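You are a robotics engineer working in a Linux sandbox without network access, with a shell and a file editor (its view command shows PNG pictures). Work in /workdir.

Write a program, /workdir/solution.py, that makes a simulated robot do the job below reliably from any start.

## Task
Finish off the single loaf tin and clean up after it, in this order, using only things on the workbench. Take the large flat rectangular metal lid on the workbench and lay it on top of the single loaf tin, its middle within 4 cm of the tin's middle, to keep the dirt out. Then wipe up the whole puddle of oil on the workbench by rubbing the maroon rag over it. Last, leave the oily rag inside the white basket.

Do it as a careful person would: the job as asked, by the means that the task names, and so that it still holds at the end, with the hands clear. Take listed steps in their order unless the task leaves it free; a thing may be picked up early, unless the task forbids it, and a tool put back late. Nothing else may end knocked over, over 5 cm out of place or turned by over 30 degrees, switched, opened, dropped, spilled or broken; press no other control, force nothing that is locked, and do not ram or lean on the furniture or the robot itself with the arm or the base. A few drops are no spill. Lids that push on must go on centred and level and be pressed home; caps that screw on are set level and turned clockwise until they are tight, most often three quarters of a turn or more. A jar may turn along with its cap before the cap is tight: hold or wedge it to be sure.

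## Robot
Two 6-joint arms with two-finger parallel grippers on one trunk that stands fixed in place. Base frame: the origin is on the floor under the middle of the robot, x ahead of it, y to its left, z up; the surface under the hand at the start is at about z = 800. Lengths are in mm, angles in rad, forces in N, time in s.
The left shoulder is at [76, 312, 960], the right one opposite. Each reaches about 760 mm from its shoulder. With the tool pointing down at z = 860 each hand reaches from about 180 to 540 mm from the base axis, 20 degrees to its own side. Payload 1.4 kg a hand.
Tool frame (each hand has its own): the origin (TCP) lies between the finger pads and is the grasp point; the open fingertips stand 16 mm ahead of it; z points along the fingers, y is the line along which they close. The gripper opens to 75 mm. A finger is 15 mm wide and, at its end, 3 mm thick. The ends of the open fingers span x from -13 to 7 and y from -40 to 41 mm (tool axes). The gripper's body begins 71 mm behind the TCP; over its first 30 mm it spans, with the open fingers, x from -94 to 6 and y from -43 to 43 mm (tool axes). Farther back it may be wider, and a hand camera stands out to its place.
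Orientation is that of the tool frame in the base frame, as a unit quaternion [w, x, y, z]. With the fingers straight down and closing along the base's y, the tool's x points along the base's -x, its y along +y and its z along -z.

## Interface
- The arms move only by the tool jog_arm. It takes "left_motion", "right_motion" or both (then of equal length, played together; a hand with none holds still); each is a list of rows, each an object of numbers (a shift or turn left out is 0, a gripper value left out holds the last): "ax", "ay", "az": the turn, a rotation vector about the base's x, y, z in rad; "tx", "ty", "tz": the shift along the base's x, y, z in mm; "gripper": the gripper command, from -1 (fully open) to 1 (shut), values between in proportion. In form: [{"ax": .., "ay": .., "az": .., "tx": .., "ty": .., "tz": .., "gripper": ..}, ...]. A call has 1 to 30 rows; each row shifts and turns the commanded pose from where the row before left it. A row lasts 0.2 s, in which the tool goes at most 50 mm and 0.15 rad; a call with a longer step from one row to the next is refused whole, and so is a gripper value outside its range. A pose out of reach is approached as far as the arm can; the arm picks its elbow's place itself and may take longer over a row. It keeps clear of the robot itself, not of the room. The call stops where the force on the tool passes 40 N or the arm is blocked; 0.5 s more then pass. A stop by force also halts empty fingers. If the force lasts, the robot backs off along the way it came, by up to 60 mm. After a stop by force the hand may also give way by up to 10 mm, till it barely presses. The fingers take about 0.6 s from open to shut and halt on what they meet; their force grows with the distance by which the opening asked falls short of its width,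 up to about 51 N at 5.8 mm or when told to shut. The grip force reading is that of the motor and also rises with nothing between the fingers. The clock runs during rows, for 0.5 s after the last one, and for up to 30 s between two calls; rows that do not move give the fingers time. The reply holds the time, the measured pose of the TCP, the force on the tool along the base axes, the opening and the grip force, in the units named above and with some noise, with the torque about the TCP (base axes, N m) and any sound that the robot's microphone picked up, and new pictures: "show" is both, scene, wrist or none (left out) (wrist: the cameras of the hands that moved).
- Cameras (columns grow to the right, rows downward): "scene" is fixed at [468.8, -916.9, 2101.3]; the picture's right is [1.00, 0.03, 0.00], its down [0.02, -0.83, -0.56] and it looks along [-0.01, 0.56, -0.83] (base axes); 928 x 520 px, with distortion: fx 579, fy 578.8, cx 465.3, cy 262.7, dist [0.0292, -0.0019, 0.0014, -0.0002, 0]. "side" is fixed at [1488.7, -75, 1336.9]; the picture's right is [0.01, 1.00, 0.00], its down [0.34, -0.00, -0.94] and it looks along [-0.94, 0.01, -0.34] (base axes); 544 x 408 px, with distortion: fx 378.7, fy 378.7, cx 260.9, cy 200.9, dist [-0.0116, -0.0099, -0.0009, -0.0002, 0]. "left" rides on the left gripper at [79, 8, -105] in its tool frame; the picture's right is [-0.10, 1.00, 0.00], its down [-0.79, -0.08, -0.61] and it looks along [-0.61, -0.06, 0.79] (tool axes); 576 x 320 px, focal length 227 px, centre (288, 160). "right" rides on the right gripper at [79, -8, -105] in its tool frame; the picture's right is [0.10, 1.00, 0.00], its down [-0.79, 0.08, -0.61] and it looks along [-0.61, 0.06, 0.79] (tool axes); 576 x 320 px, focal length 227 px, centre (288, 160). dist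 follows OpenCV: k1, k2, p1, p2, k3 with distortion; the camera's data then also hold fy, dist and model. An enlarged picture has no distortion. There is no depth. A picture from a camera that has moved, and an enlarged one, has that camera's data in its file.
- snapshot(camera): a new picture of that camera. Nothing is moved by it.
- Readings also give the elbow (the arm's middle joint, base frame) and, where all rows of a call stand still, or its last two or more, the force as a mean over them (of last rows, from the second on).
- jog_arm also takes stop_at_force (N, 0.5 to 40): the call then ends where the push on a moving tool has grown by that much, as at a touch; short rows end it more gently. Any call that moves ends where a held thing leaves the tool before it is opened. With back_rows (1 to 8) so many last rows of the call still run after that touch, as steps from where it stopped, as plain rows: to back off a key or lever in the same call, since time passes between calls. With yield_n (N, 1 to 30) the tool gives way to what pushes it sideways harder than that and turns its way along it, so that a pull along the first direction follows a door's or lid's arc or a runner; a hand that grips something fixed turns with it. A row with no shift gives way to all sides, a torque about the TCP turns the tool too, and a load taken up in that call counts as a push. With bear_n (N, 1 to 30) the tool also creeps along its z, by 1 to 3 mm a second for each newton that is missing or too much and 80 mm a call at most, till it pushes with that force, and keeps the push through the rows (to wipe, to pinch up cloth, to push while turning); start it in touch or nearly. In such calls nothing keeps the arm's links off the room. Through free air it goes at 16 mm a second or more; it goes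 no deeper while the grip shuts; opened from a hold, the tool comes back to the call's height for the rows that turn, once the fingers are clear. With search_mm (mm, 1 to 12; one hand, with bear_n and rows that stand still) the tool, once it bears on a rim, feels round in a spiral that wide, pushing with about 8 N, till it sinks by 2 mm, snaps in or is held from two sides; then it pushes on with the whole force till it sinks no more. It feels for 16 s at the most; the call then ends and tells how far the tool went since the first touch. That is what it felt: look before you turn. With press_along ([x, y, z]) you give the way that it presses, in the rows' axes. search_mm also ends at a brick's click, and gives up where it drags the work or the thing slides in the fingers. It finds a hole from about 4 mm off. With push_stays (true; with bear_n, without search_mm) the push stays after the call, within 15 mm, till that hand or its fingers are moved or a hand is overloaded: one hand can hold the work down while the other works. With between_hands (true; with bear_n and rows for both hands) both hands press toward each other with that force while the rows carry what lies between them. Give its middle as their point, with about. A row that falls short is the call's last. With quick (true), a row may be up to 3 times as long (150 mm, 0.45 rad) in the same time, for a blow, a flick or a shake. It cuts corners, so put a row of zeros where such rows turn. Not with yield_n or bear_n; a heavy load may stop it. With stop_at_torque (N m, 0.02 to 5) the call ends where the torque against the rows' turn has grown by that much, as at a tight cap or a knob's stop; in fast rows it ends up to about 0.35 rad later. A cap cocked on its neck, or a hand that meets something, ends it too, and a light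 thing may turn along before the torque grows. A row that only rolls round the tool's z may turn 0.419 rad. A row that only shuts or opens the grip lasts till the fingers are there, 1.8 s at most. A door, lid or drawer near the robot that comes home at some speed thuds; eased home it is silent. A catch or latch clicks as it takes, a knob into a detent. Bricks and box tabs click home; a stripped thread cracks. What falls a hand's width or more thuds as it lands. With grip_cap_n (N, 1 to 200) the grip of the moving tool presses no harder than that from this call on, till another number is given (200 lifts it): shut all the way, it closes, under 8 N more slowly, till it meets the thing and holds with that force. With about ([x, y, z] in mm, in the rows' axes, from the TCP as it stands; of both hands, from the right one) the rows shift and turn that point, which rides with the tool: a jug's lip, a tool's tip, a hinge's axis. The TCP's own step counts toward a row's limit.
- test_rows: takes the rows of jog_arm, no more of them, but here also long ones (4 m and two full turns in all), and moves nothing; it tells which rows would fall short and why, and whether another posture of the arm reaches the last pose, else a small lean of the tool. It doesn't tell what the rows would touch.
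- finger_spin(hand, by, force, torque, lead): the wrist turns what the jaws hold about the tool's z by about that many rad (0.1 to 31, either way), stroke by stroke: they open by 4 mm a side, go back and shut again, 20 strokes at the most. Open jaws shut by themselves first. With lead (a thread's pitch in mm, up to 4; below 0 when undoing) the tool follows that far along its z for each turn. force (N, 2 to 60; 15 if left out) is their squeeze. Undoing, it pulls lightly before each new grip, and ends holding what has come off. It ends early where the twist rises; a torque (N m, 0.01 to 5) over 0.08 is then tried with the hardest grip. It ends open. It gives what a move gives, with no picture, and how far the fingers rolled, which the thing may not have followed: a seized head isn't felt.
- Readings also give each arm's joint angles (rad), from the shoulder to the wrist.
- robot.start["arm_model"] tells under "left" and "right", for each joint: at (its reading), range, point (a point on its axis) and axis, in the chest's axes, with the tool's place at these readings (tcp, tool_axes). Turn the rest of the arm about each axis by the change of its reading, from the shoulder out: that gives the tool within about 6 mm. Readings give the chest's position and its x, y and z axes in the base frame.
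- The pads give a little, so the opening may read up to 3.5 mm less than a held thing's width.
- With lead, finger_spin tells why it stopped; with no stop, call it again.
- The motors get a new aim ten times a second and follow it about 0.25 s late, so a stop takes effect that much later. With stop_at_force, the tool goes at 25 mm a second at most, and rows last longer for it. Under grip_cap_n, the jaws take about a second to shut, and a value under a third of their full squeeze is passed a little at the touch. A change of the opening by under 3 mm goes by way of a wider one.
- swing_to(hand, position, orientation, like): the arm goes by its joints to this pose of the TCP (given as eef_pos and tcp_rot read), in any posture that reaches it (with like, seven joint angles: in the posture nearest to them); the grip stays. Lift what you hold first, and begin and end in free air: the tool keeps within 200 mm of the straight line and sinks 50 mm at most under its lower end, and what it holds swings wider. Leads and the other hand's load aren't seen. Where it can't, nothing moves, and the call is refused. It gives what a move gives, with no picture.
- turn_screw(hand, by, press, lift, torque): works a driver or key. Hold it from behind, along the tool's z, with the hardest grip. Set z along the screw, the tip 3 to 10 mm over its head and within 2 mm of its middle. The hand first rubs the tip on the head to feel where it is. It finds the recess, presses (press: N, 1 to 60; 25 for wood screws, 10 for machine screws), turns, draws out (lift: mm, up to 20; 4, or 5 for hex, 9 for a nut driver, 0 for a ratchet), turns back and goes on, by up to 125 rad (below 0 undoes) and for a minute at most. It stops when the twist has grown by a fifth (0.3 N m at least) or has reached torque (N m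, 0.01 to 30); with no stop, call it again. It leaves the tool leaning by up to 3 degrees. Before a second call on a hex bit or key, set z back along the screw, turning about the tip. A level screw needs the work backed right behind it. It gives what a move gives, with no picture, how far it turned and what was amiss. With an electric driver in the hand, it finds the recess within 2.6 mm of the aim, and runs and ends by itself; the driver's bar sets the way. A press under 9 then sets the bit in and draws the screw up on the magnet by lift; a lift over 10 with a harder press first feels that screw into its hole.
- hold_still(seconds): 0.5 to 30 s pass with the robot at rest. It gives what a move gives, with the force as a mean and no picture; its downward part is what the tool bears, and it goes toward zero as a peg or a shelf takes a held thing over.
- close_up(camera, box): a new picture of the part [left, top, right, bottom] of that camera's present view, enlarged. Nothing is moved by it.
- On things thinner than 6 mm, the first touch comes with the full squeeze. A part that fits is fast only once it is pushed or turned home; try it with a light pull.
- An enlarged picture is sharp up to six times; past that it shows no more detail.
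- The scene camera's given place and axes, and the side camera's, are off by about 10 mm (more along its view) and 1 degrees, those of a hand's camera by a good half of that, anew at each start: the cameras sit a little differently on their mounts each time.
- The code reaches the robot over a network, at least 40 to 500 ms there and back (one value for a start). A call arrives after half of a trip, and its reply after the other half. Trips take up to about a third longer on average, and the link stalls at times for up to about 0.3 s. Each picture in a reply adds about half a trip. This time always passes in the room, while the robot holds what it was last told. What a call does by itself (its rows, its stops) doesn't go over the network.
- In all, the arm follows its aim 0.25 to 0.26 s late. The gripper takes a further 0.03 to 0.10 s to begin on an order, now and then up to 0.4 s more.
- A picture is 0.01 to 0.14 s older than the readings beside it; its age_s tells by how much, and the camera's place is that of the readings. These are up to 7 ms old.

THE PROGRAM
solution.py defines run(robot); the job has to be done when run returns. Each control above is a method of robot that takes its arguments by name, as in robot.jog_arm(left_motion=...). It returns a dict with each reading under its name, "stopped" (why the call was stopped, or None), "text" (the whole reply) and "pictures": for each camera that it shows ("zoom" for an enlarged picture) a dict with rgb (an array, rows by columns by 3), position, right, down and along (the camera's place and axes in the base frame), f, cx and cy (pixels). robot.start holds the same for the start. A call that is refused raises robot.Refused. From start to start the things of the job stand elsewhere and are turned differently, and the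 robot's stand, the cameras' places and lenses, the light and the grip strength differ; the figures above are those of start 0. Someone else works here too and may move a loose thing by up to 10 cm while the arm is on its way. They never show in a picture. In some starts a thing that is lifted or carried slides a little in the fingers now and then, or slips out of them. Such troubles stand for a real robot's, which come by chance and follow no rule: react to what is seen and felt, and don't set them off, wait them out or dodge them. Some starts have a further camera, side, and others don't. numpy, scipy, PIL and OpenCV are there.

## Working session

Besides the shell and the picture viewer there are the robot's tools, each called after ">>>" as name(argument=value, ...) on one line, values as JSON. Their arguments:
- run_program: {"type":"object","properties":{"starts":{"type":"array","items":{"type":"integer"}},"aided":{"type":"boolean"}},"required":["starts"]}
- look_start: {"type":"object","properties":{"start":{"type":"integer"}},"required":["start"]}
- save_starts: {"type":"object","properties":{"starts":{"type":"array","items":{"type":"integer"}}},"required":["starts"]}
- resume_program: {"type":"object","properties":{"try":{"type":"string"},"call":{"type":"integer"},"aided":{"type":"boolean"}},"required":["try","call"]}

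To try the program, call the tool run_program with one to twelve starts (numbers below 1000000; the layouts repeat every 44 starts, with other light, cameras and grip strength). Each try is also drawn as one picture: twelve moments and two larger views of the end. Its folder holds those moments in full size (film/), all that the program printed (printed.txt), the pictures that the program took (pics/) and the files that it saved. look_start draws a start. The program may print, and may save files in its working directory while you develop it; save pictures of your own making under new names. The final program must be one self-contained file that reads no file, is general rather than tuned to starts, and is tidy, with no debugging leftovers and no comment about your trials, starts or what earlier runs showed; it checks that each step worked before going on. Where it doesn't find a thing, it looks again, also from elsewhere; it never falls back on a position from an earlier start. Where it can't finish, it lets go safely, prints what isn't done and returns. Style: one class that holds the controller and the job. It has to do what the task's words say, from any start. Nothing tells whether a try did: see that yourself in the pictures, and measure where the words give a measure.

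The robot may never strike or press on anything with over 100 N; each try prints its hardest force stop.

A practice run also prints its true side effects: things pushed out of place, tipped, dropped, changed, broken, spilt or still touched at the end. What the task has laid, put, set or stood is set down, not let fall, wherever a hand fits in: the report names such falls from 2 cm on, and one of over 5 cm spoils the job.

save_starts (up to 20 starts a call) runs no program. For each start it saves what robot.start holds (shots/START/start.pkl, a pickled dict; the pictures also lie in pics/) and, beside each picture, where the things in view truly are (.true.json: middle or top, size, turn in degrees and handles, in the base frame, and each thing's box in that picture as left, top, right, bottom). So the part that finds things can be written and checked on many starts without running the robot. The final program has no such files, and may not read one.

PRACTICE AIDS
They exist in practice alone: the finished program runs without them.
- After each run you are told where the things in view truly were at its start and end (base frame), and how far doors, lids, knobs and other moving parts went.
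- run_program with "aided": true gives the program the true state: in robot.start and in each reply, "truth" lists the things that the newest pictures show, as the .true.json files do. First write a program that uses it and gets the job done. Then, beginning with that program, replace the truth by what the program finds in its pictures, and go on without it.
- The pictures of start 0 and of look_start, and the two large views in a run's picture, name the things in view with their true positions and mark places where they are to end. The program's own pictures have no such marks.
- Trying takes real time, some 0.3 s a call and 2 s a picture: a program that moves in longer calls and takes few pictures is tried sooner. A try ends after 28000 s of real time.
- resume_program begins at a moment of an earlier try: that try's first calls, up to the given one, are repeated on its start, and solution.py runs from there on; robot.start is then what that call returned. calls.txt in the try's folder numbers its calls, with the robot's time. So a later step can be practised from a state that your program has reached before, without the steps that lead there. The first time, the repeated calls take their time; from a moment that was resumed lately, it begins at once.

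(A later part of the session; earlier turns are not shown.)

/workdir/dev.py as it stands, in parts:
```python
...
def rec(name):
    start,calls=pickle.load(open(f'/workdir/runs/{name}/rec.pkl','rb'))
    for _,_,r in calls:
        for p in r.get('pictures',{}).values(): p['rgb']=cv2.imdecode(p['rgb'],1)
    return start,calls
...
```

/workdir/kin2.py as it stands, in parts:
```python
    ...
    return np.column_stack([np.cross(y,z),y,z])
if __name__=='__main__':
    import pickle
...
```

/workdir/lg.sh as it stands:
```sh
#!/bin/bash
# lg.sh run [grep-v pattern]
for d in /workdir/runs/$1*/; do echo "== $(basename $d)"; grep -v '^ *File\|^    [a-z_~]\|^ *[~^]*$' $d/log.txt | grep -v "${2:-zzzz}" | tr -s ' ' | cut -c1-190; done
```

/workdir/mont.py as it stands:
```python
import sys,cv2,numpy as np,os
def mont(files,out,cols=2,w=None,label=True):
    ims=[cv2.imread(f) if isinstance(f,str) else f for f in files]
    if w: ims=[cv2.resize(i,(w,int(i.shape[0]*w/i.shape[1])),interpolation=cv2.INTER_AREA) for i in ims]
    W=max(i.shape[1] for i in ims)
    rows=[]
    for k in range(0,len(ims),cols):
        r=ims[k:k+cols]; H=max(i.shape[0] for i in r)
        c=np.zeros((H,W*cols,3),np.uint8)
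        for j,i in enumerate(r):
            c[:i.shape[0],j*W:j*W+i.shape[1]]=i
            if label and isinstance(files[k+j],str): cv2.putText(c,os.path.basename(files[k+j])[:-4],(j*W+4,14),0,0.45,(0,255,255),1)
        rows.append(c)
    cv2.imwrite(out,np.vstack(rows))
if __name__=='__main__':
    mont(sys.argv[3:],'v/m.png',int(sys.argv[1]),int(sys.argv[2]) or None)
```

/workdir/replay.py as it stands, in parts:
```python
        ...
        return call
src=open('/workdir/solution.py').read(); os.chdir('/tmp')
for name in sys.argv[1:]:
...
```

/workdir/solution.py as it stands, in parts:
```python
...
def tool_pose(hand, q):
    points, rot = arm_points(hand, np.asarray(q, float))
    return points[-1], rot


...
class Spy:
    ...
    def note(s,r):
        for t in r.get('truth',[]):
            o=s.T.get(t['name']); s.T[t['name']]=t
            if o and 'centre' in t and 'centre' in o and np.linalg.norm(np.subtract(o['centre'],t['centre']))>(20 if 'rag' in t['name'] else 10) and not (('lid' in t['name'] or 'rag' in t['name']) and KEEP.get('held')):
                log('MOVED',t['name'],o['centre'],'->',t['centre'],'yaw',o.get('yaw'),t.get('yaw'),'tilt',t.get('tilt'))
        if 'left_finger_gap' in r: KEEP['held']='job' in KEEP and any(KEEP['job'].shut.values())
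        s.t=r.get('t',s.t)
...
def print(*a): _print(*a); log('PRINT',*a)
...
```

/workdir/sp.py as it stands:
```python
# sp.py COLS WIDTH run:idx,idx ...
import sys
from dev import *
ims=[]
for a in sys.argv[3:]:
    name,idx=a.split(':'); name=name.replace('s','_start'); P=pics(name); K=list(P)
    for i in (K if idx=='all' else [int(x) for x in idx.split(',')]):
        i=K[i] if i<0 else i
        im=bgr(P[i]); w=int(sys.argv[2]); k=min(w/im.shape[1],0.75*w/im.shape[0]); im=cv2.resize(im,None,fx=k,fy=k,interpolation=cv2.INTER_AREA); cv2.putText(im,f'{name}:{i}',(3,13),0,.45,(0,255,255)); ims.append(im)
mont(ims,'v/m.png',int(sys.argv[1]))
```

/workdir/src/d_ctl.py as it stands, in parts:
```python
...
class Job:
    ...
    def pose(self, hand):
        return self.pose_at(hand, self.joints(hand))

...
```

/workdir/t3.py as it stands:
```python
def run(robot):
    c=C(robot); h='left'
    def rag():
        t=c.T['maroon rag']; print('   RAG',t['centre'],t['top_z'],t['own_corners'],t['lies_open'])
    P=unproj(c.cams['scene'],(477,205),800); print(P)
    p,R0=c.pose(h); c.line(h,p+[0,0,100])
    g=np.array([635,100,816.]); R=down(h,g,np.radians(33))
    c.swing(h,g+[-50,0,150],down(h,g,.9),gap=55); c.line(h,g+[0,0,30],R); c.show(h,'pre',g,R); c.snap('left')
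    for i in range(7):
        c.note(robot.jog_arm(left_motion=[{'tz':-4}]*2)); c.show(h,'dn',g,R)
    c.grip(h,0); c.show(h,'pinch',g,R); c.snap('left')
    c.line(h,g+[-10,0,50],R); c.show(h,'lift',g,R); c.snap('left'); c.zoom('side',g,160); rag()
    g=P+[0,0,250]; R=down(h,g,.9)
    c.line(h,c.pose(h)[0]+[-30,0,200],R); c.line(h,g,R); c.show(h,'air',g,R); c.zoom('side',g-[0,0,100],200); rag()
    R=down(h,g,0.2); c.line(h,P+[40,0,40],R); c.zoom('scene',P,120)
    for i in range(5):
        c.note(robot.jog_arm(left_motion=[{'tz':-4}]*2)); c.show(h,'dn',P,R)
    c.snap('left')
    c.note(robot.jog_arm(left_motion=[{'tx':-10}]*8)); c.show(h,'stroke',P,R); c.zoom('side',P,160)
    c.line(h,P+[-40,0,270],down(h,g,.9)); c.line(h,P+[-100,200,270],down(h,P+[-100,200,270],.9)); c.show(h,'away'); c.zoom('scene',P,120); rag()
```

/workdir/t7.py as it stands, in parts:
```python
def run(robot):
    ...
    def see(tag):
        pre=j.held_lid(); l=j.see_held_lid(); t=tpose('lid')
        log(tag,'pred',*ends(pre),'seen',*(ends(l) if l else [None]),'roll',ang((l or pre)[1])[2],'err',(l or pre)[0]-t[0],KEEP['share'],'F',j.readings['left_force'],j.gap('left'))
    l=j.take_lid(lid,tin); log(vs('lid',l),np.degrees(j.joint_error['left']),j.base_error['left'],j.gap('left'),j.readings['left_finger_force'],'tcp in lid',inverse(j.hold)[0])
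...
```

View /workdir/v/m.png

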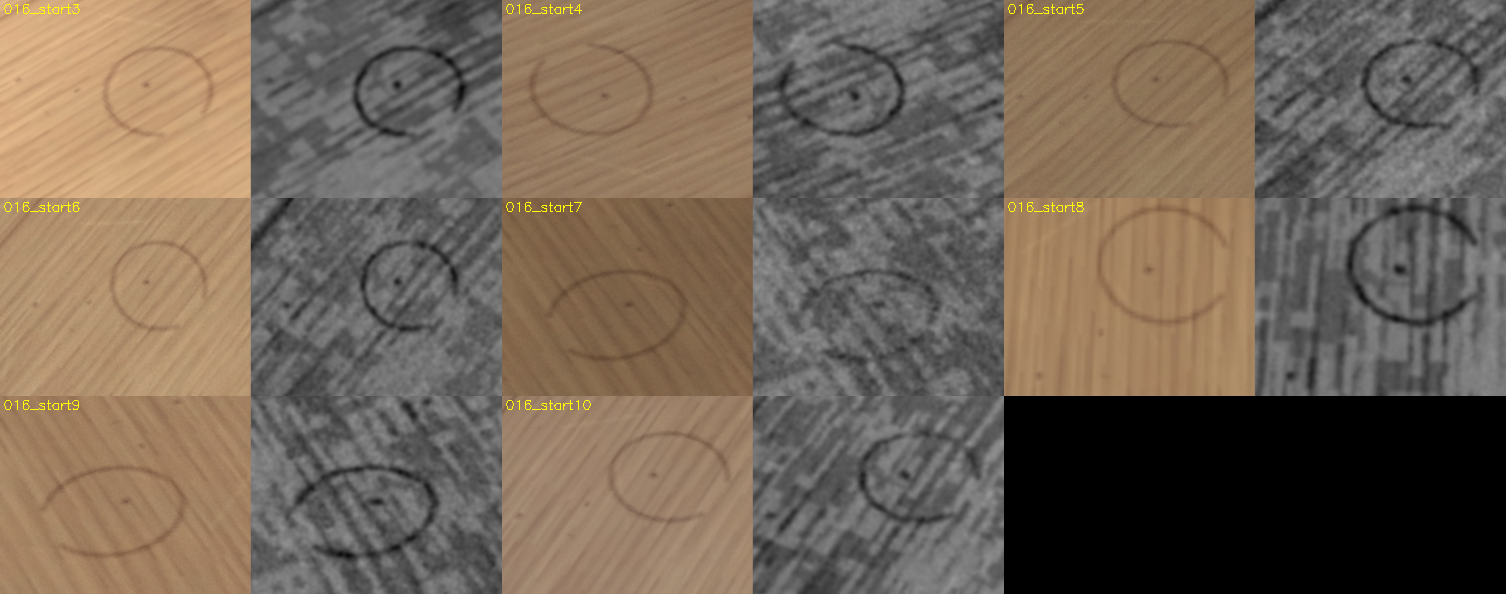

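>>> run_program(starts=[11,12,16,18,21,22,24,26,27,28,31,32], aided=true)

```text
start 11: the program ran to its end; ended at 221 s after 131 calls; force stops 0; side effects: none; picture: runs/017_start11/film.png
truly, at the start (base frame, mm): large tin lid middle [650.0, 366.0, 885.0], turned 0.0 degrees; large loaf tin middle [685.0, -107.0, 855.0], turned 92.0 degrees; maroon rag middle [713.0, 100.0, 808.0], its own corners [[589.0, 197.0, 800.0], [606.0, -28.0, 803.0], [818.0, 52.0, 800.0], [824.0, 214.0, 802.0]], 77% lying open; white basket middle [497.0, -388.0, 850.0], turned -85.0 degrees; 21 cm round tin middle [650.0, 370.0, 840.0], turned -90.0 degrees
truly, at the end (base frame, mm): large tin lid middle [679.0, -106.0, 907.0], turned -88.0 degrees; large loaf tin middle [685.0, -107.0, 855.0], turned 92.0 degrees; maroon rag middle [501.0, -392.0, 825.0], its own corners [[485.0, -334.0, 861.0], [477.0, -364.0, 804.0], [437.0, -401.0, 805.0], [498.0, -366.0, 811.0]], 17% lying open; white basket middle [497.0, -388.0, 850.0], turned -85.0 degrees
truly, parts that move: spray bottle trigger turns from 0 (shut) to 20 (open) degrees: -0 at the start, -0 to -0 on the way, -0 at the end; kitchen scale tare button slides from 0 (shut) to 2 (open) mm: -0 at the start, -0 to -0 on the way, -0 at the end

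start 12: the program ran to its end; ended at 81 s after 72 calls; force stops 0; side effects: none; picture: runs/017_start12/film.png
truly, at the start (base frame, mm): large tin lid middle [700.0, 316.0, 885.0], turned 0.0 degrees; large loaf tin middle [560.0, -170.0, 855.0], turned -90.0 degrees; maroon rag middle [763.0, 50.0, 808.0], its own corners [[639.0, 147.0, 800.0], [656.0, -78.0, 803.0], [868.0, 2.0, 800.0], [874.0, 164.0, 802.0]], 77% lying open; white basket middle [480.0, -425.0, 850.0], turned -90.0 degrees; 21 cm round tin middle [700.0, 320.0, 840.0], turned -90.0 degrees
truly, at the end (base frame, mm): large tin lid middle [700.0, 316.0, 885.0], turned 0.0 degrees; large loaf tin middle [560.0, -170.0, 855.0], turned -90.0 degrees; maroon rag middle [763.0, 50.0, 808.0], its own corners [[639.0, 147.0, 800.0], [656.0, -78.0, 803.0], [868.0, 2.0, 800.0], [874.0, 164.0, 802.0]], 77% lying open; white basket middle [480.0, -425.0, 850.0], turned -90.0 degrees; 21 cm round tin middle [700.0, 320.0, 840.0], turned -90.0 degrees; spray bottle trigger middle [1048.0, 168.0, 1025.0], turned to -0.0 degrees (shut 0.0, open 20.0); sponge middle [980.0, 40.0, 816.0]
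truly, parts that move: spray bottle trigger turns from 0 (shut) to 20 (open) degrees: -0 at the start, -0 to -0 on the way, -0 at the end
cover_tin: the hand's camera does not show the lid
cover_tin: the hand's camera does not show the lid
cover_tin: the hand's camera does not show the lid
cover_tin: the hand's camera does not show the lid
Not done: cover_tin

start 16: the program ran to its end; ended at 188 s after 127 calls; force stops 0; side effects: none; picture: runs/017_start16/film.png
truly, at the start (base frame, mm): large tin lid middle [550.0, 366.0, 885.0], turned 0.0 degrees; large loaf tin middle [546.0, -120.0, 855.0], turned -90.0 degrees; maroon rag middle [613.0, 100.0, 808.0], its own corners [[489.0, 197.0, 800.0], [506.0, -28.0, 803.0], [718.0, 52.0, 800.0], [724.0, 214.0, 802.0]], 77% lying open; white basket middle [544.0, -387.0, 850.0], turned 0.0 degrees; 21 cm round tin middle [550.0, 370.0, 840.0], turned -90.0 degrees; striped drying cloth middle [350.0, 951.0, 801.0], its own corners [[230.0, 1083.0, 801.0], [216.0, 835.0, 803.0], [470.0, 821.0, 801.0], [481.0, 1070.0, 803.0]], 97% lying open; kitchen scale tare button middle [804.0, -425.0, 819.0], slid to -0.0 (shut 0.0, open 2.0)
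truly, at the end (base frame, mm): large tin lid middle [538.0, -120.0, 907.0], turned -90.0 degrees; large loaf tin middle [545.0, -120.0, 855.0], turned -90.0 degrees; maroon rag middle [555.0, -402.0, 826.0], its own corners [[561.0, -376.0, 812.0], [561.0, -363.0, 804.0], [529.0, -444.0, 804.0], [581.0, -385.0, 804.0]], 19% lying open; white basket middle [544.0, -387.0, 850.0], turned 0.0 degrees
truly, parts that move: kitchen scale tare button slides from 0 (shut) to 2 (open) mm: -0 at the start, -0 to -0 on the way, -0 at the end; spray bottle trigger turns from 0 (shut) to 20 (open) degrees: -0 at the start, -0 to -0 on the way, -0 at the end

start 18: the program ran to its end; ended at 183 s after 128 calls; force stops 0; side effects: none; picture: runs/017_start18/film.png
truly, at the start (base frame, mm): large tin lid middle [650.0, 366.0, 885.0], turned 0.0 degrees; large loaf tin middle [745.0, -120.0, 855.0], turned -90.0 degrees; maroon rag middle [713.0, 100.0, 808.0], its own corners [[589.0, 197.0, 800.0], [606.0, -28.0, 803.0], [818.0, 52.0, 800.0], [824.0, 214.0, 802.0]], 77% lying open; white basket middle [631.0, -406.0, 850.0], turned 7.0 degrees; 21 cm round tin middle [650.0, 370.0, 840.0], turned -90.0 degrees; striped drying cloth middle [450.0, 951.0, 801.0], its own corners [[330.0, 1083.0, 801.0], [316.0, 835.0, 803.0], [570.0, 821.0, 801.0], [581.0, 1070.0, 803.0]], 97% lying open
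truly, at the end (base frame, mm): large tin lid middle [738.0, -119.0, 907.0], turned -90.0 degrees; large loaf tin middle [744.0, -120.0, 855.0], turned -90.0 degrees; maroon rag middle [657.0, -409.0, 828.0], its own corners [[724.0, -366.0, 804.0], [665.0, -417.0, 805.0], [661.0, -403.0, 804.0], [674.0, -409.0, 823.0]], 18% lying open; white basket middle [631.0, -406.0, 850.0], turned 7.0 degrees
truly, parts that move: spray bottle trigger turns from 0 (shut) to 20 (open) degrees: -0 at the start, -0 to -0 on the way, -0 at the end; kitchen scale tare button slides from 0 (shut) to 2 (open) mm: -0 at the start, -0 to -0 on the way, -0 at the end

start 21: the program ran to its end; ended at 196 s after 129 calls; force stops 0; side effects: none; picture: runs/017_start21/film.png
truly, at the start (base frame, mm): large tin lid middle [650.0, 366.0, 885.0], turned 0.0 degrees; large loaf tin middle [492.0, -120.0, 855.0], turned -90.0 degrees; maroon rag middle [713.0, 100.0, 808.0], its own corners [[589.0, 197.0, 800.0], [606.0, -28.0, 803.0], [818.0, 52.0, 800.0], [824.0, 214.0, 802.0]], 77% lying open; white basket middle [528.0, -394.0, 850.0], turned 172.0 degrees; 21 cm round tin middle [650.0, 370.0, 840.0], turned -90.0 degrees; striped drying cloth middle [450.0, 951.0, 801.0], its own corners [[330.0, 1083.0, 801.0], [316.0, 835.0, 803.0], [570.0, 821.0, 801.0], [581.0, 1070.0, 803.0]], 97% lying open
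truly, at the end (base frame, mm): large tin lid middle [485.0, -120.0, 907.0], turned -90.0 degrees; large loaf tin middle [492.0, -120.0, 855.0], turned -90.0 degrees; maroon rag middle [528.0, -398.0, 827.0], its own corners [[569.0, -314.0, 804.0], [510.0, -390.0, 814.0], [527.0, -430.0, 813.0], [537.0, -410.0, 804.0]], 18% lying open; white basket middle [528.0, -394.0, 850.0], turned 172.0 degrees
truly, parts that move: spray bottle trigger turns from 0 (shut) to 20 (open) degrees: -0 at the start, -0 to -0 on the way, -0 at the end; kitchen scale tare button slides from 0 (shut) to 2 (open) mm: -0 at the start, -0 to -0 on the way, -0 at the end

start 22: the program ran to its end; ended at 207 s after 129 calls; force stops 0; side effects: none; picture: runs/017_start22/film.png
truly, at the start (base frame, mm): large tin lid middle [550.0, 366.0, 885.0], turned 0.0 degrees; large loaf tin middle [556.0, -120.0, 855.0], turned -90.0 degrees; maroon rag middle [613.0, 100.0, 808.0], its own corners [[489.0, 197.0, 800.0], [506.0, -28.0, 803.0], [718.0, 52.0, 800.0], [724.0, 214.0, 802.0]], 77% lying open; white basket middle [501.0, -395.0, 850.0], turned 85.0 degrees; 21 cm round tin middle [550.0, 370.0, 840.0], turned -90.0 degrees; striped drying cloth middle [350.0, 951.0, 801.0], its own corners [[230.0, 1083.0, 801.0], [216.0, 835.0, 803.0], [470.0, 821.0, 801.0], [481.0, 1070.0, 803.0]], 97% lying open; kitchen scale tare button middle [804.0, -425.0, 819.0], slid to -0.0 (shut 0.0, open 2.0)
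truly, at the end (base frame, mm): large tin lid middle [549.0, -119.0, 907.0], turned -90.0 degrees; large loaf tin middle [556.0, -120.0, 855.0], turned -90.0 degrees; maroon rag middle [511.0, -384.0, 826.0], its own corners [[496.0, -331.0, 828.0], [472.0, -332.0, 810.0], [493.0, -405.0, 804.0], [479.0, -388.0, 804.0]], 20% lying open; white basket middle [501.0, -395.0, 850.0], turned 85.0 degrees
truly, parts that move: kitchen scale tare button slides from 0 (shut) to 2 (open) mm: -0 at the start, -0 to -0 on the way, -0 at the end; spray bottle trigger turns from 0 (shut) to 20 (open) degrees: -0 at the start, -0 to -0 on the way, -0 at the end

start 24: the program ran to its end; ended at 197 s after 129 calls; force stops 0; side effects: none; picture: runs/017_start24/film.png
truly, at the start (base frame, mm): large tin lid middle [650.0, 366.0, 885.0], turned 0.0 degrees; large loaf tin middle [657.0, -120.0, 855.0], turned -90.0 degrees; maroon rag middle [713.0, 100.0, 808.0], its own corners [[589.0, 197.0, 800.0], [606.0, -28.0, 803.0], [818.0, 52.0, 800.0], [824.0, 214.0, 802.0]], 77% lying open; white basket middle [495.0, -408.0, 850.0], turned 88.0 degrees; 21 cm round tin middle [650.0, 370.0, 840.0], turned -90.0 degrees; striped drying cloth middle [450.0, 951.0, 801.0], its own corners [[330.0, 1083.0, 801.0], [316.0, 835.0, 803.0], [570.0, 821.0, 801.0], [581.0, 1070.0, 803.0]], 97% lying open
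truly, at the end (base frame, mm): large tin lid middle [650.0, -119.0, 907.0], turned -90.0 degrees; large loaf tin middle [656.0, -120.0, 855.0], turned -90.0 degrees; maroon rag middle [517.0, -399.0, 825.0], its own corners [[486.0, -341.0, 804.0], [514.0, -379.0, 804.0], [472.0, -434.0, 804.0], [535.0, -406.0, 804.0]], 16% lying open; white basket middle [495.0, -408.0, 850.0], turned 88.0 degrees
truly, parts that move: spray bottle trigger turns from 0 (shut) to 20 (open) degrees: -0 at the start, -0 to -0 on the way, -0 at the end; kitchen scale tare button slides from 0 (shut) to 2 (open) mm: -0 at the start, -0 to -0 on the way, -0 at the end

start 26: the program ran to its end; ended at 124 s after 111 calls; force stops 0; side effects: rag was laid on the spill, not wiped over it; picture: runs/017_start26/film.png
truly, at the start (base frame, mm): large tin lid middle [650.0, 416.0, 885.0], turned 0.0 degrees; large loaf tin middle [625.0, -63.0, 855.0], turned 93.0 degrees; maroon rag middle [713.0, 150.0, 808.0], its own corners [[589.0, 247.0, 800.0], [606.0, 22.0, 803.0], [818.0, 102.0, 800.0], [824.0, 264.0, 802.0]], 77% lying open; white basket middle [579.0, -367.0, 850.0], turned 90.0 degrees; 21 cm round tin middle [650.0, 420.0, 840.0], turned -90.0 degrees
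truly, at the end (base frame, mm): large tin lid middle [682.0, 174.0, 806.0], turned -40.0 degrees; large loaf tin middle [618.0, -90.0, 855.0], turned 102.0 degrees; maroon rag middle [713.0, 149.0, 805.0], its own corners [[586.0, 254.0, 800.0], [617.0, 7.0, 800.0], [820.0, 103.0, 800.0], [824.0, 269.0, 800.0]], 82% lying open; white basket middle [579.0, -367.0, 850.0], turned 90.0 degrees; 21 cm round tin middle [650.0, 420.0, 840.0], turned -90.0 degrees
truly, parts that move: spray bottle trigger turns from 0 (shut) to 20 (open) degrees: -0 at the start, -0 to -0 on the way, -0 at the end
cover_tin: the lid does not lie on the tin
cover_tin: the lid is no longer where it was
cover_tin: the lid is no longer where it was
cover_tin: the lid is no longer where it was
Not done: cover_tin

start 27: the program ran to its end; ended at 205 s after 130 calls; force stops 0; side effects: none; picture: runs/017_start27/film.png
truly, at the start (base frame, mm): large tin lid middle [650.0, 316.0, 885.0], turned 0.0 degrees; large loaf tin middle [693.0, -160.0, 855.0], turned 93.0 degrees; maroon rag middle [713.0, 50.0, 808.0], its own corners [[589.0, 147.0, 800.0], [606.0, -78.0, 803.0], [818.0, 2.0, 800.0], [824.0, 164.0, 802.0]], 77% lying open; white basket middle [659.0, -440.0, 850.0], turned -89.0 degrees; 21 cm round tin middle [650.0, 320.0, 840.0], turned -90.0 degrees
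truly, at the end (base frame, mm): large tin lid middle [686.0, -159.0, 907.0], turned -87.0 degrees; large loaf tin middle [692.0, -160.0, 855.0], turned 93.0 degrees; maroon rag middle [684.0, -440.0, 827.0], its own corners [[705.0, -396.0, 804.0], [633.0, -408.0, 808.0], [723.0, -444.0, 804.0], [697.0, -441.0, 817.0]], 15% lying open; white basket middle [659.0, -440.0, 850.0], turned -89.0 degrees
truly, parts that move: kitchen scale tare button slides from 0 (shut) to 2 (open) mm: -0 at the start, -0 to -0 on the way, -0 at the end

start 28: the program ran to its end; ended at 201 s after 148 calls; force stops 0; side effects: rag was laid on the spill, not wiped over it; picture: runs/017_start28/film.png
truly, at the start (base frame, mm): large tin lid middle [600.0, 316.0, 885.0], turned 0.0 degrees; large loaf tin middle [462.0, -170.0, 855.0], turned -90.0 degrees; maroon rag middle [663.0, 50.0, 808.0], its own corners [[539.0, 147.0, 800.0], [556.0, -78.0, 803.0], [768.0, 2.0, 800.0], [774.0, 164.0, 802.0]], 77% lying open; white basket middle [474.0, -426.0, 850.0], turned 4.0 degrees; 21 cm round tin middle [600.0, 320.0, 840.0], turned -90.0 degrees
truly, at the end (base frame, mm): large tin lid middle [680.0, -102.0, 806.0], turned -142.0 degrees; large loaf tin middle [462.0, -170.0, 855.0], turned -90.0 degrees; maroon rag middle [669.0, 57.0, 805.0], its own corners [[532.0, 150.0, 800.0], [567.0, -39.0, 801.0], [771.0, 4.0, 801.0], [765.0, 192.0, 802.0]], 81% lying open; white basket middle [474.0, -426.0, 850.0], turned 4.0 degrees
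truly, parts that move: spray bottle trigger turns from 0 (shut) to 20 (open) degrees: -0 at the start, -0 to -0 on the way, -0 at the end
cover_tin: the lid does not lie on the tin
cover_tin: the left arm cannot reach where it has to go
cover_tin: no camera shows the lid
cover_tin: the left arm cannot reach where it has to go
Not done: cover_tin

start 31: the program ran to its end; ended at 65 s after 72 calls; force stops 0; side effects: none; picture: runs/017_start31/film.png
truly, at the start (base frame, mm): large tin lid middle [650.0, 166.0, 885.0], turned 0.0 degrees; large loaf tin middle [489.0, -320.0, 855.0], turned -90.0 degrees; maroon rag middle [713.0, -100.0, 808.0], its own corners [[589.0, -3.0, 800.0], [606.0, -228.0, 803.0], [818.0, -148.0, 800.0], [824.0, 14.0, 802.0]], 77% lying open; white basket middle [409.0, -575.0, 850.0], turned -90.0 degrees; 21 cm round tin middle [650.0, 170.0, 840.0], turned -90.0 degrees
truly, at the end (base frame, mm): large tin lid middle [650.0, 166.0, 885.0], turned 0.0 degrees; large loaf tin middle [489.0, -320.0, 855.0], turned -90.0 degrees; maroon rag middle [713.0, -100.0, 808.0], its own corners [[589.0, -3.0, 800.0], [606.0, -228.0, 803.0], [818.0, -148.0, 800.0], [824.0, 14.0, 802.0]], 77% lying open; white basket middle [409.0, -575.0, 850.0], turned -90.0 degrees; 21 cm round tin middle [650.0, 170.0, 840.0], turned -90.0 degrees; spray bottle trigger middle [998.0, 18.0, 1025.0], turned to -0.0 degrees (shut 0.0, open 20.0); sponge middle [930.0, -110.0, 816.0]
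truly, parts that move: spray bottle trigger turns from 0 (shut) to 20 (open) degrees: -0 at the start, -0 to -0 on the way, -0 at the end
cover_tin: the hand's camera does not show the lid
cover_tin: the hand's camera does not show the lid
cover_tin: the hand's camera does not show the lid
cover_tin: the hand's camera does not show the lid
Not done: cover_tin

start 32: the program ran to its end; ended at 206 s after 129 calls; force stops 0; side effects: none; picture: runs/017_start32/film.png
truly, at the start (base frame, mm): large tin lid middle [650.0, 416.0, 885.0], turned 0.0 degrees; large loaf tin middle [491.0, -70.0, 855.0], turned -90.0 degrees; maroon rag middle [713.0, 150.0, 808.0], its own corners [[589.0, 247.0, 800.0], [606.0, 22.0, 803.0], [818.0, 102.0, 800.0], [824.0, 264.0, 802.0]], 77% lying open; white basket middle [486.0, -347.0, 850.0], turned 173.0 degrees; 21 cm round tin middle [650.0, 420.0, 840.0], turned -90.0 degrees
truly, at the end (base frame, mm): large tin lid middle [484.0, -71.0, 907.0], turned -90.0 degrees; large loaf tin middle [490.0, -70.0, 855.0], turned -90.0 degrees; maroon rag middle [465.0, -339.0, 826.0], its own corners [[437.0, -268.0, 804.0], [454.0, -305.0, 812.0], [464.0, -366.0, 804.0], [509.0, -335.0, 804.0]], 18% lying open; white basket middle [486.0, -347.0, 850.0], turned 173.0 degrees
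truly, parts that move: kitchen scale tare button slides from 0 (shut) to 2 (open) mm: -0 at the start, -0 to -0 on the way, -0 at the end
```

```bash
cd /workdir; for n in 26 28; do ./lg.sh 017_start$n 'true_cam' | head -24; done; for n in 12 31; do ./lg.sh 017_start$n 'locate' | head -6; done; grep -h 'oil_left\|MOVED' runs/017_*/log.txt | cut -c1-120
```

```text
== 017_start26
 9.9 #18 locate lid [650.6 415.7 890. ] [89.8 0. 0. ] err [ 0.6 -0.3 0. ] [100]
 9.9 #20 locate lid [650.6 415.7 890. ] [89.8 0. 0. ] err [ 0.6 -0.3 0. ] [100]
 9.9 #22 lid_is_on False [100 0]
 9.9 #24 locate lid [650.6 415.7 890. ] [89.8 0. 0. ] err [ 0.6 -0.3 0. ] [100]
 9.9 #26 locate tin [625.5 -62.7 910. ] [2.3 0. 0. ] err [0.5 0.3 0. ] [100]
 27.8 #29 locate lid [650.5 415.7 890. ] [89.9 0. 0. ] err [ 0.5 -0.3 0. ] [100]
 27.8 #30 true_arm [-0.2 0.2 -0.3 1.1 -0.6 -0.8] [ 2.2 -0.1 0.2] [95] [12.3 -7.4 -9.2]
 32.8 #34 locate lid [650.5 415.6 890. ] [89.9 0. 0. ] err [ 0.5 -0.4 0. ] [100]
 42.1 #41 see_held_lid [ 38.3 309.1 42.4] [ 52. 644.8 37.7] roll -0.42 tcp [-147.1 -0.2 -0.6] [100 0] err [ 0. -0.2 0. ]
 46.0 #47 locate tin [692.7 221.6 910. ] [54.9 0. 0. ] err [ 67.7 284.6 0. ] [100]
 46.0 #49 see_held_lid [-177.7 33.7 48. ] [158.3 34.9 45.4] roll 2.07 tcp [-150. -1.4 0.9] [100 41] err [ 0.1 -0.6 -0.3]
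 51.1 #52 see_held_lid [-163.1 -3.6 55.1] [172.9 -6.8 52.8] roll -2.86 tcp [-149.2 4.8 8.4] [100 50] err [ 5.8 -2.4 -8. ]
 53.6 #55 see_held_lid [-160.5 2.9 45.9] [175.5 2.3 45.7] roll 0.33 tcp [-147.9 -0.8 0.8] [100 45] err [-0.1 -0.7 -0.2]
 56.0 #58 see_held_lid [-157.9 1.7 22.2] [178.1 1.8 17.7] roll 1.54 tcp [-147.4 -0.5 1.1] [100 41] err [ 0.1 -0.1 -0.1]
 58.6 #61 see_held_lid [-158. 1.3 11.6] [176.8 2.7 -16.4] roll 0.76 tcp [-147.2 -0.2 0.8] [100 37] err [ 0.5 -0.6 -0.4]
 62.1 #64 see_held_lid [-158.7 -1.3 19.5] [175.9 -5.2 -10.8] roll 0.02 tcp [-147.9 -0.2 1.5] [100 41] err [ 0.3 -0.2 0.4]
 66.4 #66 MOVED large tin lid [689.0, 218.0, 903.0] -> [682.0, 174.0, 806.0] yaw -38.00 -40.00 tilt 0
 66.4 #66 MOVED large loaf tin [625.0, -63.0, 855.0] -> [618.0, -90.0, 855.0] yaw 93.00 102.00 tilt 0
 77.6 #72 locate lid [622.4 212. 912. ] [50.8 0. 0. ] err [-59.6 38. 101. ] [79]
 77.6 #74 lid_is_on False [73 11]
 77.6 #74 PRINT cover_tin: the lid does not lie on the tin
 77.6 #76 locate lid [622.4 212. 912. ] [50.8 0. 0. ] err [-59.6 38. 101. ] [79]
 77.6 #78 lid_is_on False [73 11]
== 017_start28
 9.6 #18 locate lid [599.6 316.5 890. ] [90. 0. 0.] err [-0.4 0.5 0. ] [100]
 9.6 #20 locate lid [599.6 316.5 890. ] [90. 0. 0.] err [-0.4 0.5 0. ] [100]
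 9.6 #22 lid_is_on False [100 100]
 9.6 #24 locate lid [599.6 316.5 890. ] [90. 0. 0.] err [-0.4 0.5 0. ] [100]
 9.6 #26 locate tin [ 462.4 -169.8 910. ] [0. 0. 0.] err [0.4 0.2 0. ] [100]
 28.8 #29 locate lid [599.6 316.5 890. ] [90. 0. 0.] err [-0.4 0.5 0. ] [100]
 28.8 #30 true_arm [-0.3 -0.1 0.2 -0.7 -0.9 0.8] [-0. 1.6 -0.3] [100] [-2.2 -3.7 -0.5]
 32.9 #33 locate lid [599.6 316.6 890. ] [90. 0. 0.] err [-0.4 0.6 0. ] [100]
 41.3 #39 see_held_lid [138.7 316.4 42.6] [139.8 652.4 40.5] roll -0.13 tcp [-145. -0.1 0.8] [100 100] err [ 0.3 -0.3 0.6]
 45.5 #42 locate tin [ 462.8 -170. 910. ] [0.1 0. 0. ] err [ 0.8 -0. 0. ] [100]
 45.5 #44 see_held_lid [ -5.4 162.7 49.7] [191.1 435.2 48.2] roll 1.29 tcp [-147. 0.7 1.4] [100 91] err [ 0. -0.9 -0. ]
 51.4 #47 see_held_lid [-166.2 4.5 36.3] [169.6 5. 25.5] roll 5.46 tcp [-141.1 1.3 9.1] [88 91] err [-5.5 0.8 -4.1]
 54.1 #50 see_held_lid [-137.6 -1. 40.9] [198.4 -5.4 40.3] roll 0.46 tcp [-164.4 3.3 7.4] [96 80] err [20.2 -0.2 -4.4]
 56.6 #53 see_held_lid [-149.6 0.2 32.7] [186.3 1. 27.9] roll -0.46 tcp [-169.3 1.6 7.8] [96 76] err [22.2 0.6 -4.7]
 59.1 #56 see_held_lid [-166.1 0.1 27.2] [169.5 2.2 10.7] roll -0.90 tcp [-158.8 1.9 8.2] [100 85] err [11.5 0.2 -5. ]
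 62.7 #59 see_held_lid [-166. 0.2 26.6] [169.6 -3.1 10.7] roll -0.26 tcp [-155.7 1.4 7.4] [96 80] err [ 8.6 0.5 -4.3]
 66.8 #61 MOVED large tin lid [447.0, -170.0, 917.0] -> [384.0, -171.0, 915.0] yaw -90.00 -90.00 tilt 0
 69.5 #62 MOVED large tin lid [384.0, -171.0, 915.0] -> [380.0, -171.0, 942.0] yaw -90.00 -90.00 tilt 9
 71.1 #63 MOVED large tin lid [380.0, -171.0, 942.0] -> [378.0, -171.0, 958.0] yaw -90.00 -90.00 tilt 15
 72.1 #64 MOVED large tin lid [378.0, -171.0, 958.0] -> [680.0, -102.0, 806.0] yaw -90.00 -142.00 tilt 0
 98.8 #77 locate lid [1029.9 391.8 890. ] [8.6 0. 0. ] err [349.9 493.8 79. ] [66]
 98.8 #79 lid_is_on False [14 14]
 98.8 #79 PRINT cover_tin: the lid does not lie on the tin
== 017_start12
 9.6 #12 true_camera scene [ 7. -7.3 -4.7 -0.5 -1.3 0.2] [ 92 100 100 100] lid [ 0.1 -0.5] basket [-0.5 -0.2] tin [0.5 0.2]
 9.6 #16 true_camera side [-3.9 -8.9 1.2 0.1 0.2 0.2] [ 77 100 100 90]
 9.6 #22 lid_is_on False [100 100]
 27.4 #30 true_arm [0. 0. 0. 0. 0. 0.] [0. 0. 0.] [0] [-6.3 4.6 5.4]
 27.4 #30 PRINT cover_tin: the hand's camera does not show the lid
== 017_start31
 9.7 #12 true_camera scene [ -1.8 1.4 -14.5 -0.6 0.1 -0.2] [ 80 97 100 100] lid [0.2 0.1] basket [-0.7 -0.6] tin [-0.5 -1. ]
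 9.7 #16 true_camera side [ 6.1 5.2 5.9 0.1 -0.1 0.4] [ 80 85 100 83]
 9.7 #22 lid_is_on False [100 88]
 20.7 #30 true_arm [0. 0. 0. 0. 0. 0.] [0. 0. 0.] [26] [ 5.1 2.7 -3.4]
 20.7 #30 PRINT cover_tin: the hand's camera does not show the lid
 157.8 #99 oil_left 0 
 129.0 #95 oil_left 0 
 128.3 #97 oil_left 0 
 136.4 #97 oil_left 0 
 144.9 #97 oil_left 0 
 141.5 #98 oil_left 0 
  66.4 #66 MOVED large tin lid [689.0, 218.0, 903.0] -> [682.0, 174.0, 806.0] yaw -38.00 -40.00 tilt 0
  66.4 #66 MOVED large loaf tin [625.0, -63.0, 855.0] -> [618.0, -90.0, 855.0] yaw 93.00 102.00 tilt 0
 144.5 #98 oil_left 0 
  66.8 #61 MOVED large tin lid [447.0, -170.0, 917.0] -> [384.0, -171.0, 915.0] yaw -90.00 -90.00 tilt 0
  69.5 #62 MOVED large tin lid [384.0, -171.0, 915.0] -> [380.0, -171.0, 942.0] yaw -90.00 -90.00 tilt 9
  71.1 #63 MOVED large tin lid [380.0, -171.0, 942.0] -> [378.0, -171.0, 958.0] yaw -90.00 -90.00 tilt 15
  72.1 #64 MOVED large tin lid [378.0, -171.0, 958.0] -> [680.0, -102.0, 806.0] yaw -90.00 -142.00 tilt 0
 144.2 #98 oil_left 0 
```

View /workdir/runs/017_start26/film.png

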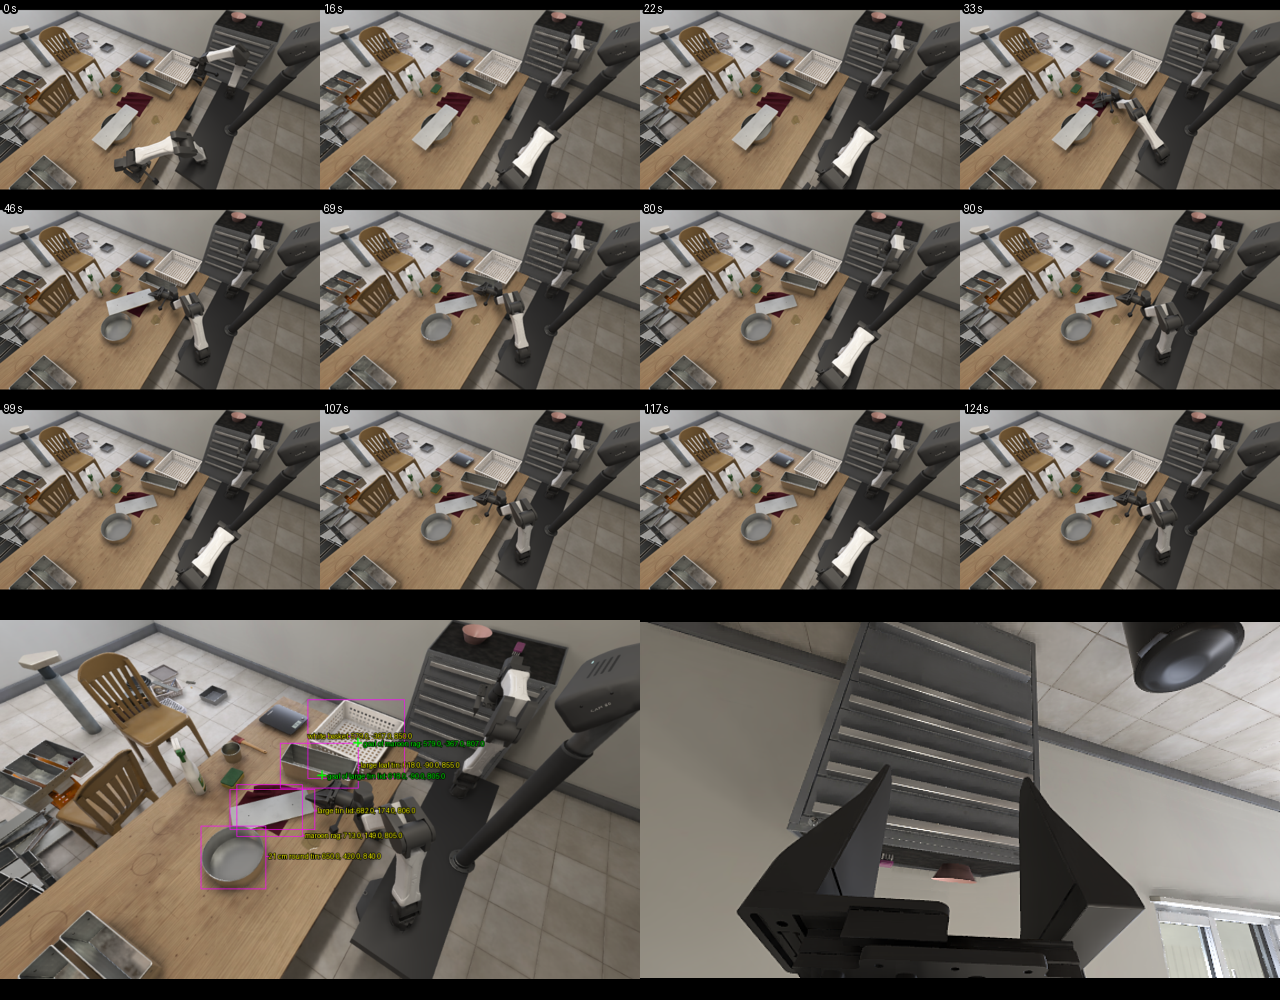

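```bash
cd /workdir && python3 sp.py 3 500 017s28:46,47,49,58,59 017s26:43 017s12:30 017s31:30 017s31:28
```

```text
(no output)
```

View /workdir/v/m.png

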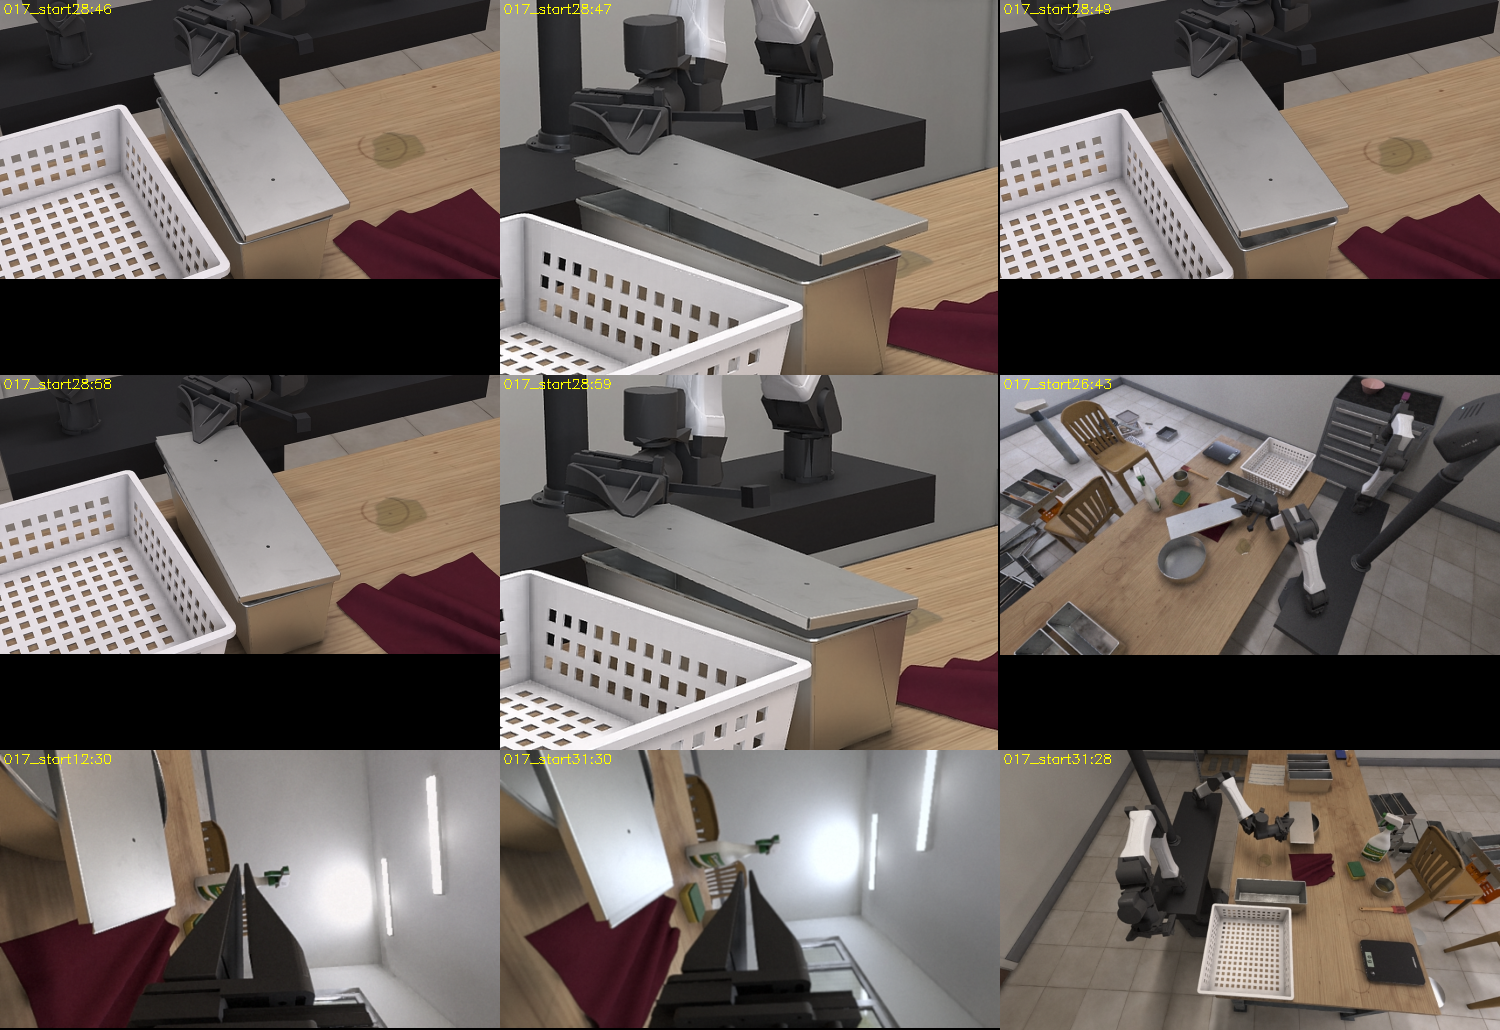

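```bash
cd /workdir && cat >> dev.py <<'E'

def replay(name,hooks=None,old=True):
    """Replay a recorded run through its own (old) or the current solution.py; hooks(g) may patch things."""
    name=name.replace('s','_start') if '_' not in name else name
    class Replay:
        Refused=RuntimeError
        def __init__(s): s.start,s.calls=rec(name)
        def __getattr__(s,n):
            def call(**kw):
                if not s.calls or s.calls[0][0]!=n: raise SystemExit
                return s.calls.pop(0)[2]
            return call
    g={}; exec(compile(open(f'/workdir/runs/{name}/solution.py' if old else '/workdir/solution.py').read(),'sol','exec'),g)
    if hooks: hooks(g)
    os.chdir('/tmp')
    try: g['run'](Replay())
    except SystemExit: pass
    os.chdir('/workdir'); return g
E
cat > x.py <<'E'
from dev import *
for n in (12,31):
    g=replay(f'017s{n}'); print(n,{k:(v[0]*100,v[1]) for k,v in g['KEEP']['job'].colours.items()})
s,C=rec('017_start28')
for i in range(44,64):
    n,kw,r=C[i]
    if n=='jog_arm':
        q=np.array(r['left_joint angles'])[[0,1,3,4,5,6]]; p,R=tool_pose('left',q); T={t['name']:t for t in r.get('truth',[])}.get('large tin lid',{})
        print(i+1,len(kw['left_motion']),p,'y',R[:,1]*100,'z',R[:,2]*100,np.degrees(q),r['left_finger_gap'],r['left_force'],T.get('centre'),T.get('tilt'))
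E
python3 x.py; ls runs/017_start28/film
```

```text
cover_tin: the hand's camera does not show the lid
cover_tin: the hand's camera does not show the lid
cover_tin: the hand's camera does not show the lid
cover_tin: the hand's camera does not show the lid
Not done: cover_tin
12 {'scene': (array([15.8, 22.1], dtype=float32), np.float32(115.63657)), 'side': (array([22.3, 28.7], dtype=float32), np.float32(112.59837)), 'left': (array([4.3, 4. ], dtype=float32), np.float32(147.3096))}
cover_tin: the hand's camera does not show the lid
cover_tin: the hand's camera does not show the lid
cover_tin: the hand's camera does not show the lid
cover_tin: the hand's camera does not show the lid
Not done: cover_tin
31 {'scene': (array([21.1, 28.8], dtype=float32), np.float32(117.17193)), 'side': (array([20.1, 27.9], dtype=float32), np.float32(107.96128)), 'left': (array([3.6, 3.4], dtype=float32), np.float32(123.62239))}
45 15 [ 323.2 -167.   953.2] y [  1.8  -2.2 100. ] z [ 54.5 -83.8  -2.9] [ 68.9  35.2 127.3 -70.8 102.  -89.5] 2.1 [1.8, -1.6, -4.8] [471.0, -166.0, 940.0] 2
48 4 [ 328.3 -170.   956.8] y [-1.2  6.8 99.8] z [ 53.8 -84.1   6.4] [ 68.2  39.3 126.  -79.  100.8 -89.2] 2.1 [-1.9, 2.2, 2.3] [473.0, -173.0, 949.0] 4
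51 3 [ 311.5 -170.3  948.9] y [-0.1  8.4 99.6] z [ 54.6 -83.5   7.1] [ 70.8  40.6 127.1 -81.9 104.  -88.4] 2.1 [1.2, 0.4, 1.8] [459.0, -170.0, 940.0] 5
54 3 [ 305.7 -169.8  943.3] y [ 4.1  9.5 99.5] z [ 55.3 -83.1   5.7] [ 71.8  40.5 127.6 -81.5 105.4 -85.9] 2.1 [2.2, -3.1, -3.2] [453.0, -169.0, 929.0] 6
57 8 [ 309.  -170.5  941.9] y [ 4.9  8.2 99.5] z [ 54.  -84.    4.3] [ 71.   40.1 127.6 -80.2 103.7 -85.7] 2.1 [-0.1, 1.4, -2.3] [456.0, -172.0, 928.0] 5
60 3 [ 301.5 -171.5  942.2] y [ 5.2  8.8 99.5] z [ 55.4 -83.2   4.5] [ 72.5  40.1 127.6 -80.4 106.1 -85.5] 2.1 [1.2, 0.8, 1.8] [449.0, -171.0, 929.0] 6
61 4 [ 300.3 -169.8  932.5] y [ 8.8  7.1 99.4] z [ 55.5 -83.2   1. ] [ 72.6  40.  128.1 -78.7 106.3 -83.7] 18.2 [1.6, -2.2, -2.8] [447.0, -170.0, 917.0] 1
62 9 [ 236.6 -170.5  927.2] y [ 9.   7.2 99.3] z [ 55.6 -83.1   1. ] [ 82.4  39.8 131.4 -81.8 116.2 -83.7] 18.2 [1.2, -0.6, -0.1] [384.0, -171.0, 915.0] 0
63 4 [ 235.2 -169.7  980.2] y [ 9.1  6.1 99.4] z [ 55.7 -83.   -0. ] [ 82.6  27.8 131.7 -69.5 116.5 -83.7] 18.2 [1.1, -0.7, -4.6] [380.0, -171.0, 942.0] 9
64 1 [ 235.9 -168.  1009.1] y [ 8.3 12.  98.9] z [ 55.9 -82.8   5.3] [ 82.5  24.3 131.5 -69.2 116.5 -83.7] 18.2 [-0.3, 1.0, -5.2] [378.0, -171.0, 958.0] 15
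00_0s.png
01_18s.png
02_29s.png
03_45s.png
04_63s.png
05_81s.png
06_100s.png
07_120s.png
08_140s.png
09_160s.png
10_181s.png
11_201s.png
```

```bash
cd /workdir && nproc && cat > held.py <<'E'
# collect see_held_lid data: python3 held.py 016 017
import sys,io,contextlib
from dev import *
from multiprocessing import Pool
def one(name):
    out=[]
    def hooks(g):
        J=g['Job']; see=J.see_held_lid; cu=J.close_up_of; cur=[]
        def cu2(j,*a): p=cu(j,*a); cur.append(p); return p
        def see2(j):
            cur.clear(); r=see(j)
            out.append(dict(pics=list(cur),tool=j.pose('left'),first=j.first_hold,true=g['tpose']('lid'),tin=g['tpose']('tin'),old=r)); return r
        J.close_up_of=cu2; J.see_held_lid=see2
        def stop(*a): raise SystemExit
        J.wipe_oil=stop
    with contextlib.redirect_stdout(io.StringIO()): replay(name,hooks)
    if out: pickle.dump(out,open(f'v/held_{name}.pkl','wb'))
    return name,len(out),[len(o['pics']) for o in out[:1]]
if __name__=='__main__':
    names=[d[5:] for a in sys.argv[1:] for d in glob.glob(f'runs/{a}_*')]
    with Pool(4) as P: print(P.map(one,names))
E
time OMP_NUM_THREADS=1 python3 held.py 015 016 017
```

```text
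2
[('015_start0', 7, [2]), ('015_start2', 7, [2]), ('015_start1', 7, [2]), ('016_start3', 7, [2]), ('016_start8', 7, [2]), ('016_start6', 7, [2]), ('016_start4', 7, [2]), ('016_start10', 7, [2]), ('016_start5', 7, [2]), ('016_start7', 7, [2]), ('016_start9', 7, [2]), ('017_start18', 7, [2]), ('017_start16', 7, [2]), ('017_start28', 7, [2]), ('017_start12', 0, []), ('017_start32', 7, [2]), ('017_start27', 7, [2]), ('017_start11', 7, [2]), ('017_start26', 7, [2]), ('017_start21', 7, [2]), ('017_start24', 7, [2]), ('017_start31', 0, []), ('017_start22', 7, [2])]
real	1m20.471s
user	2m32.389s
sys	0m3.947s
```

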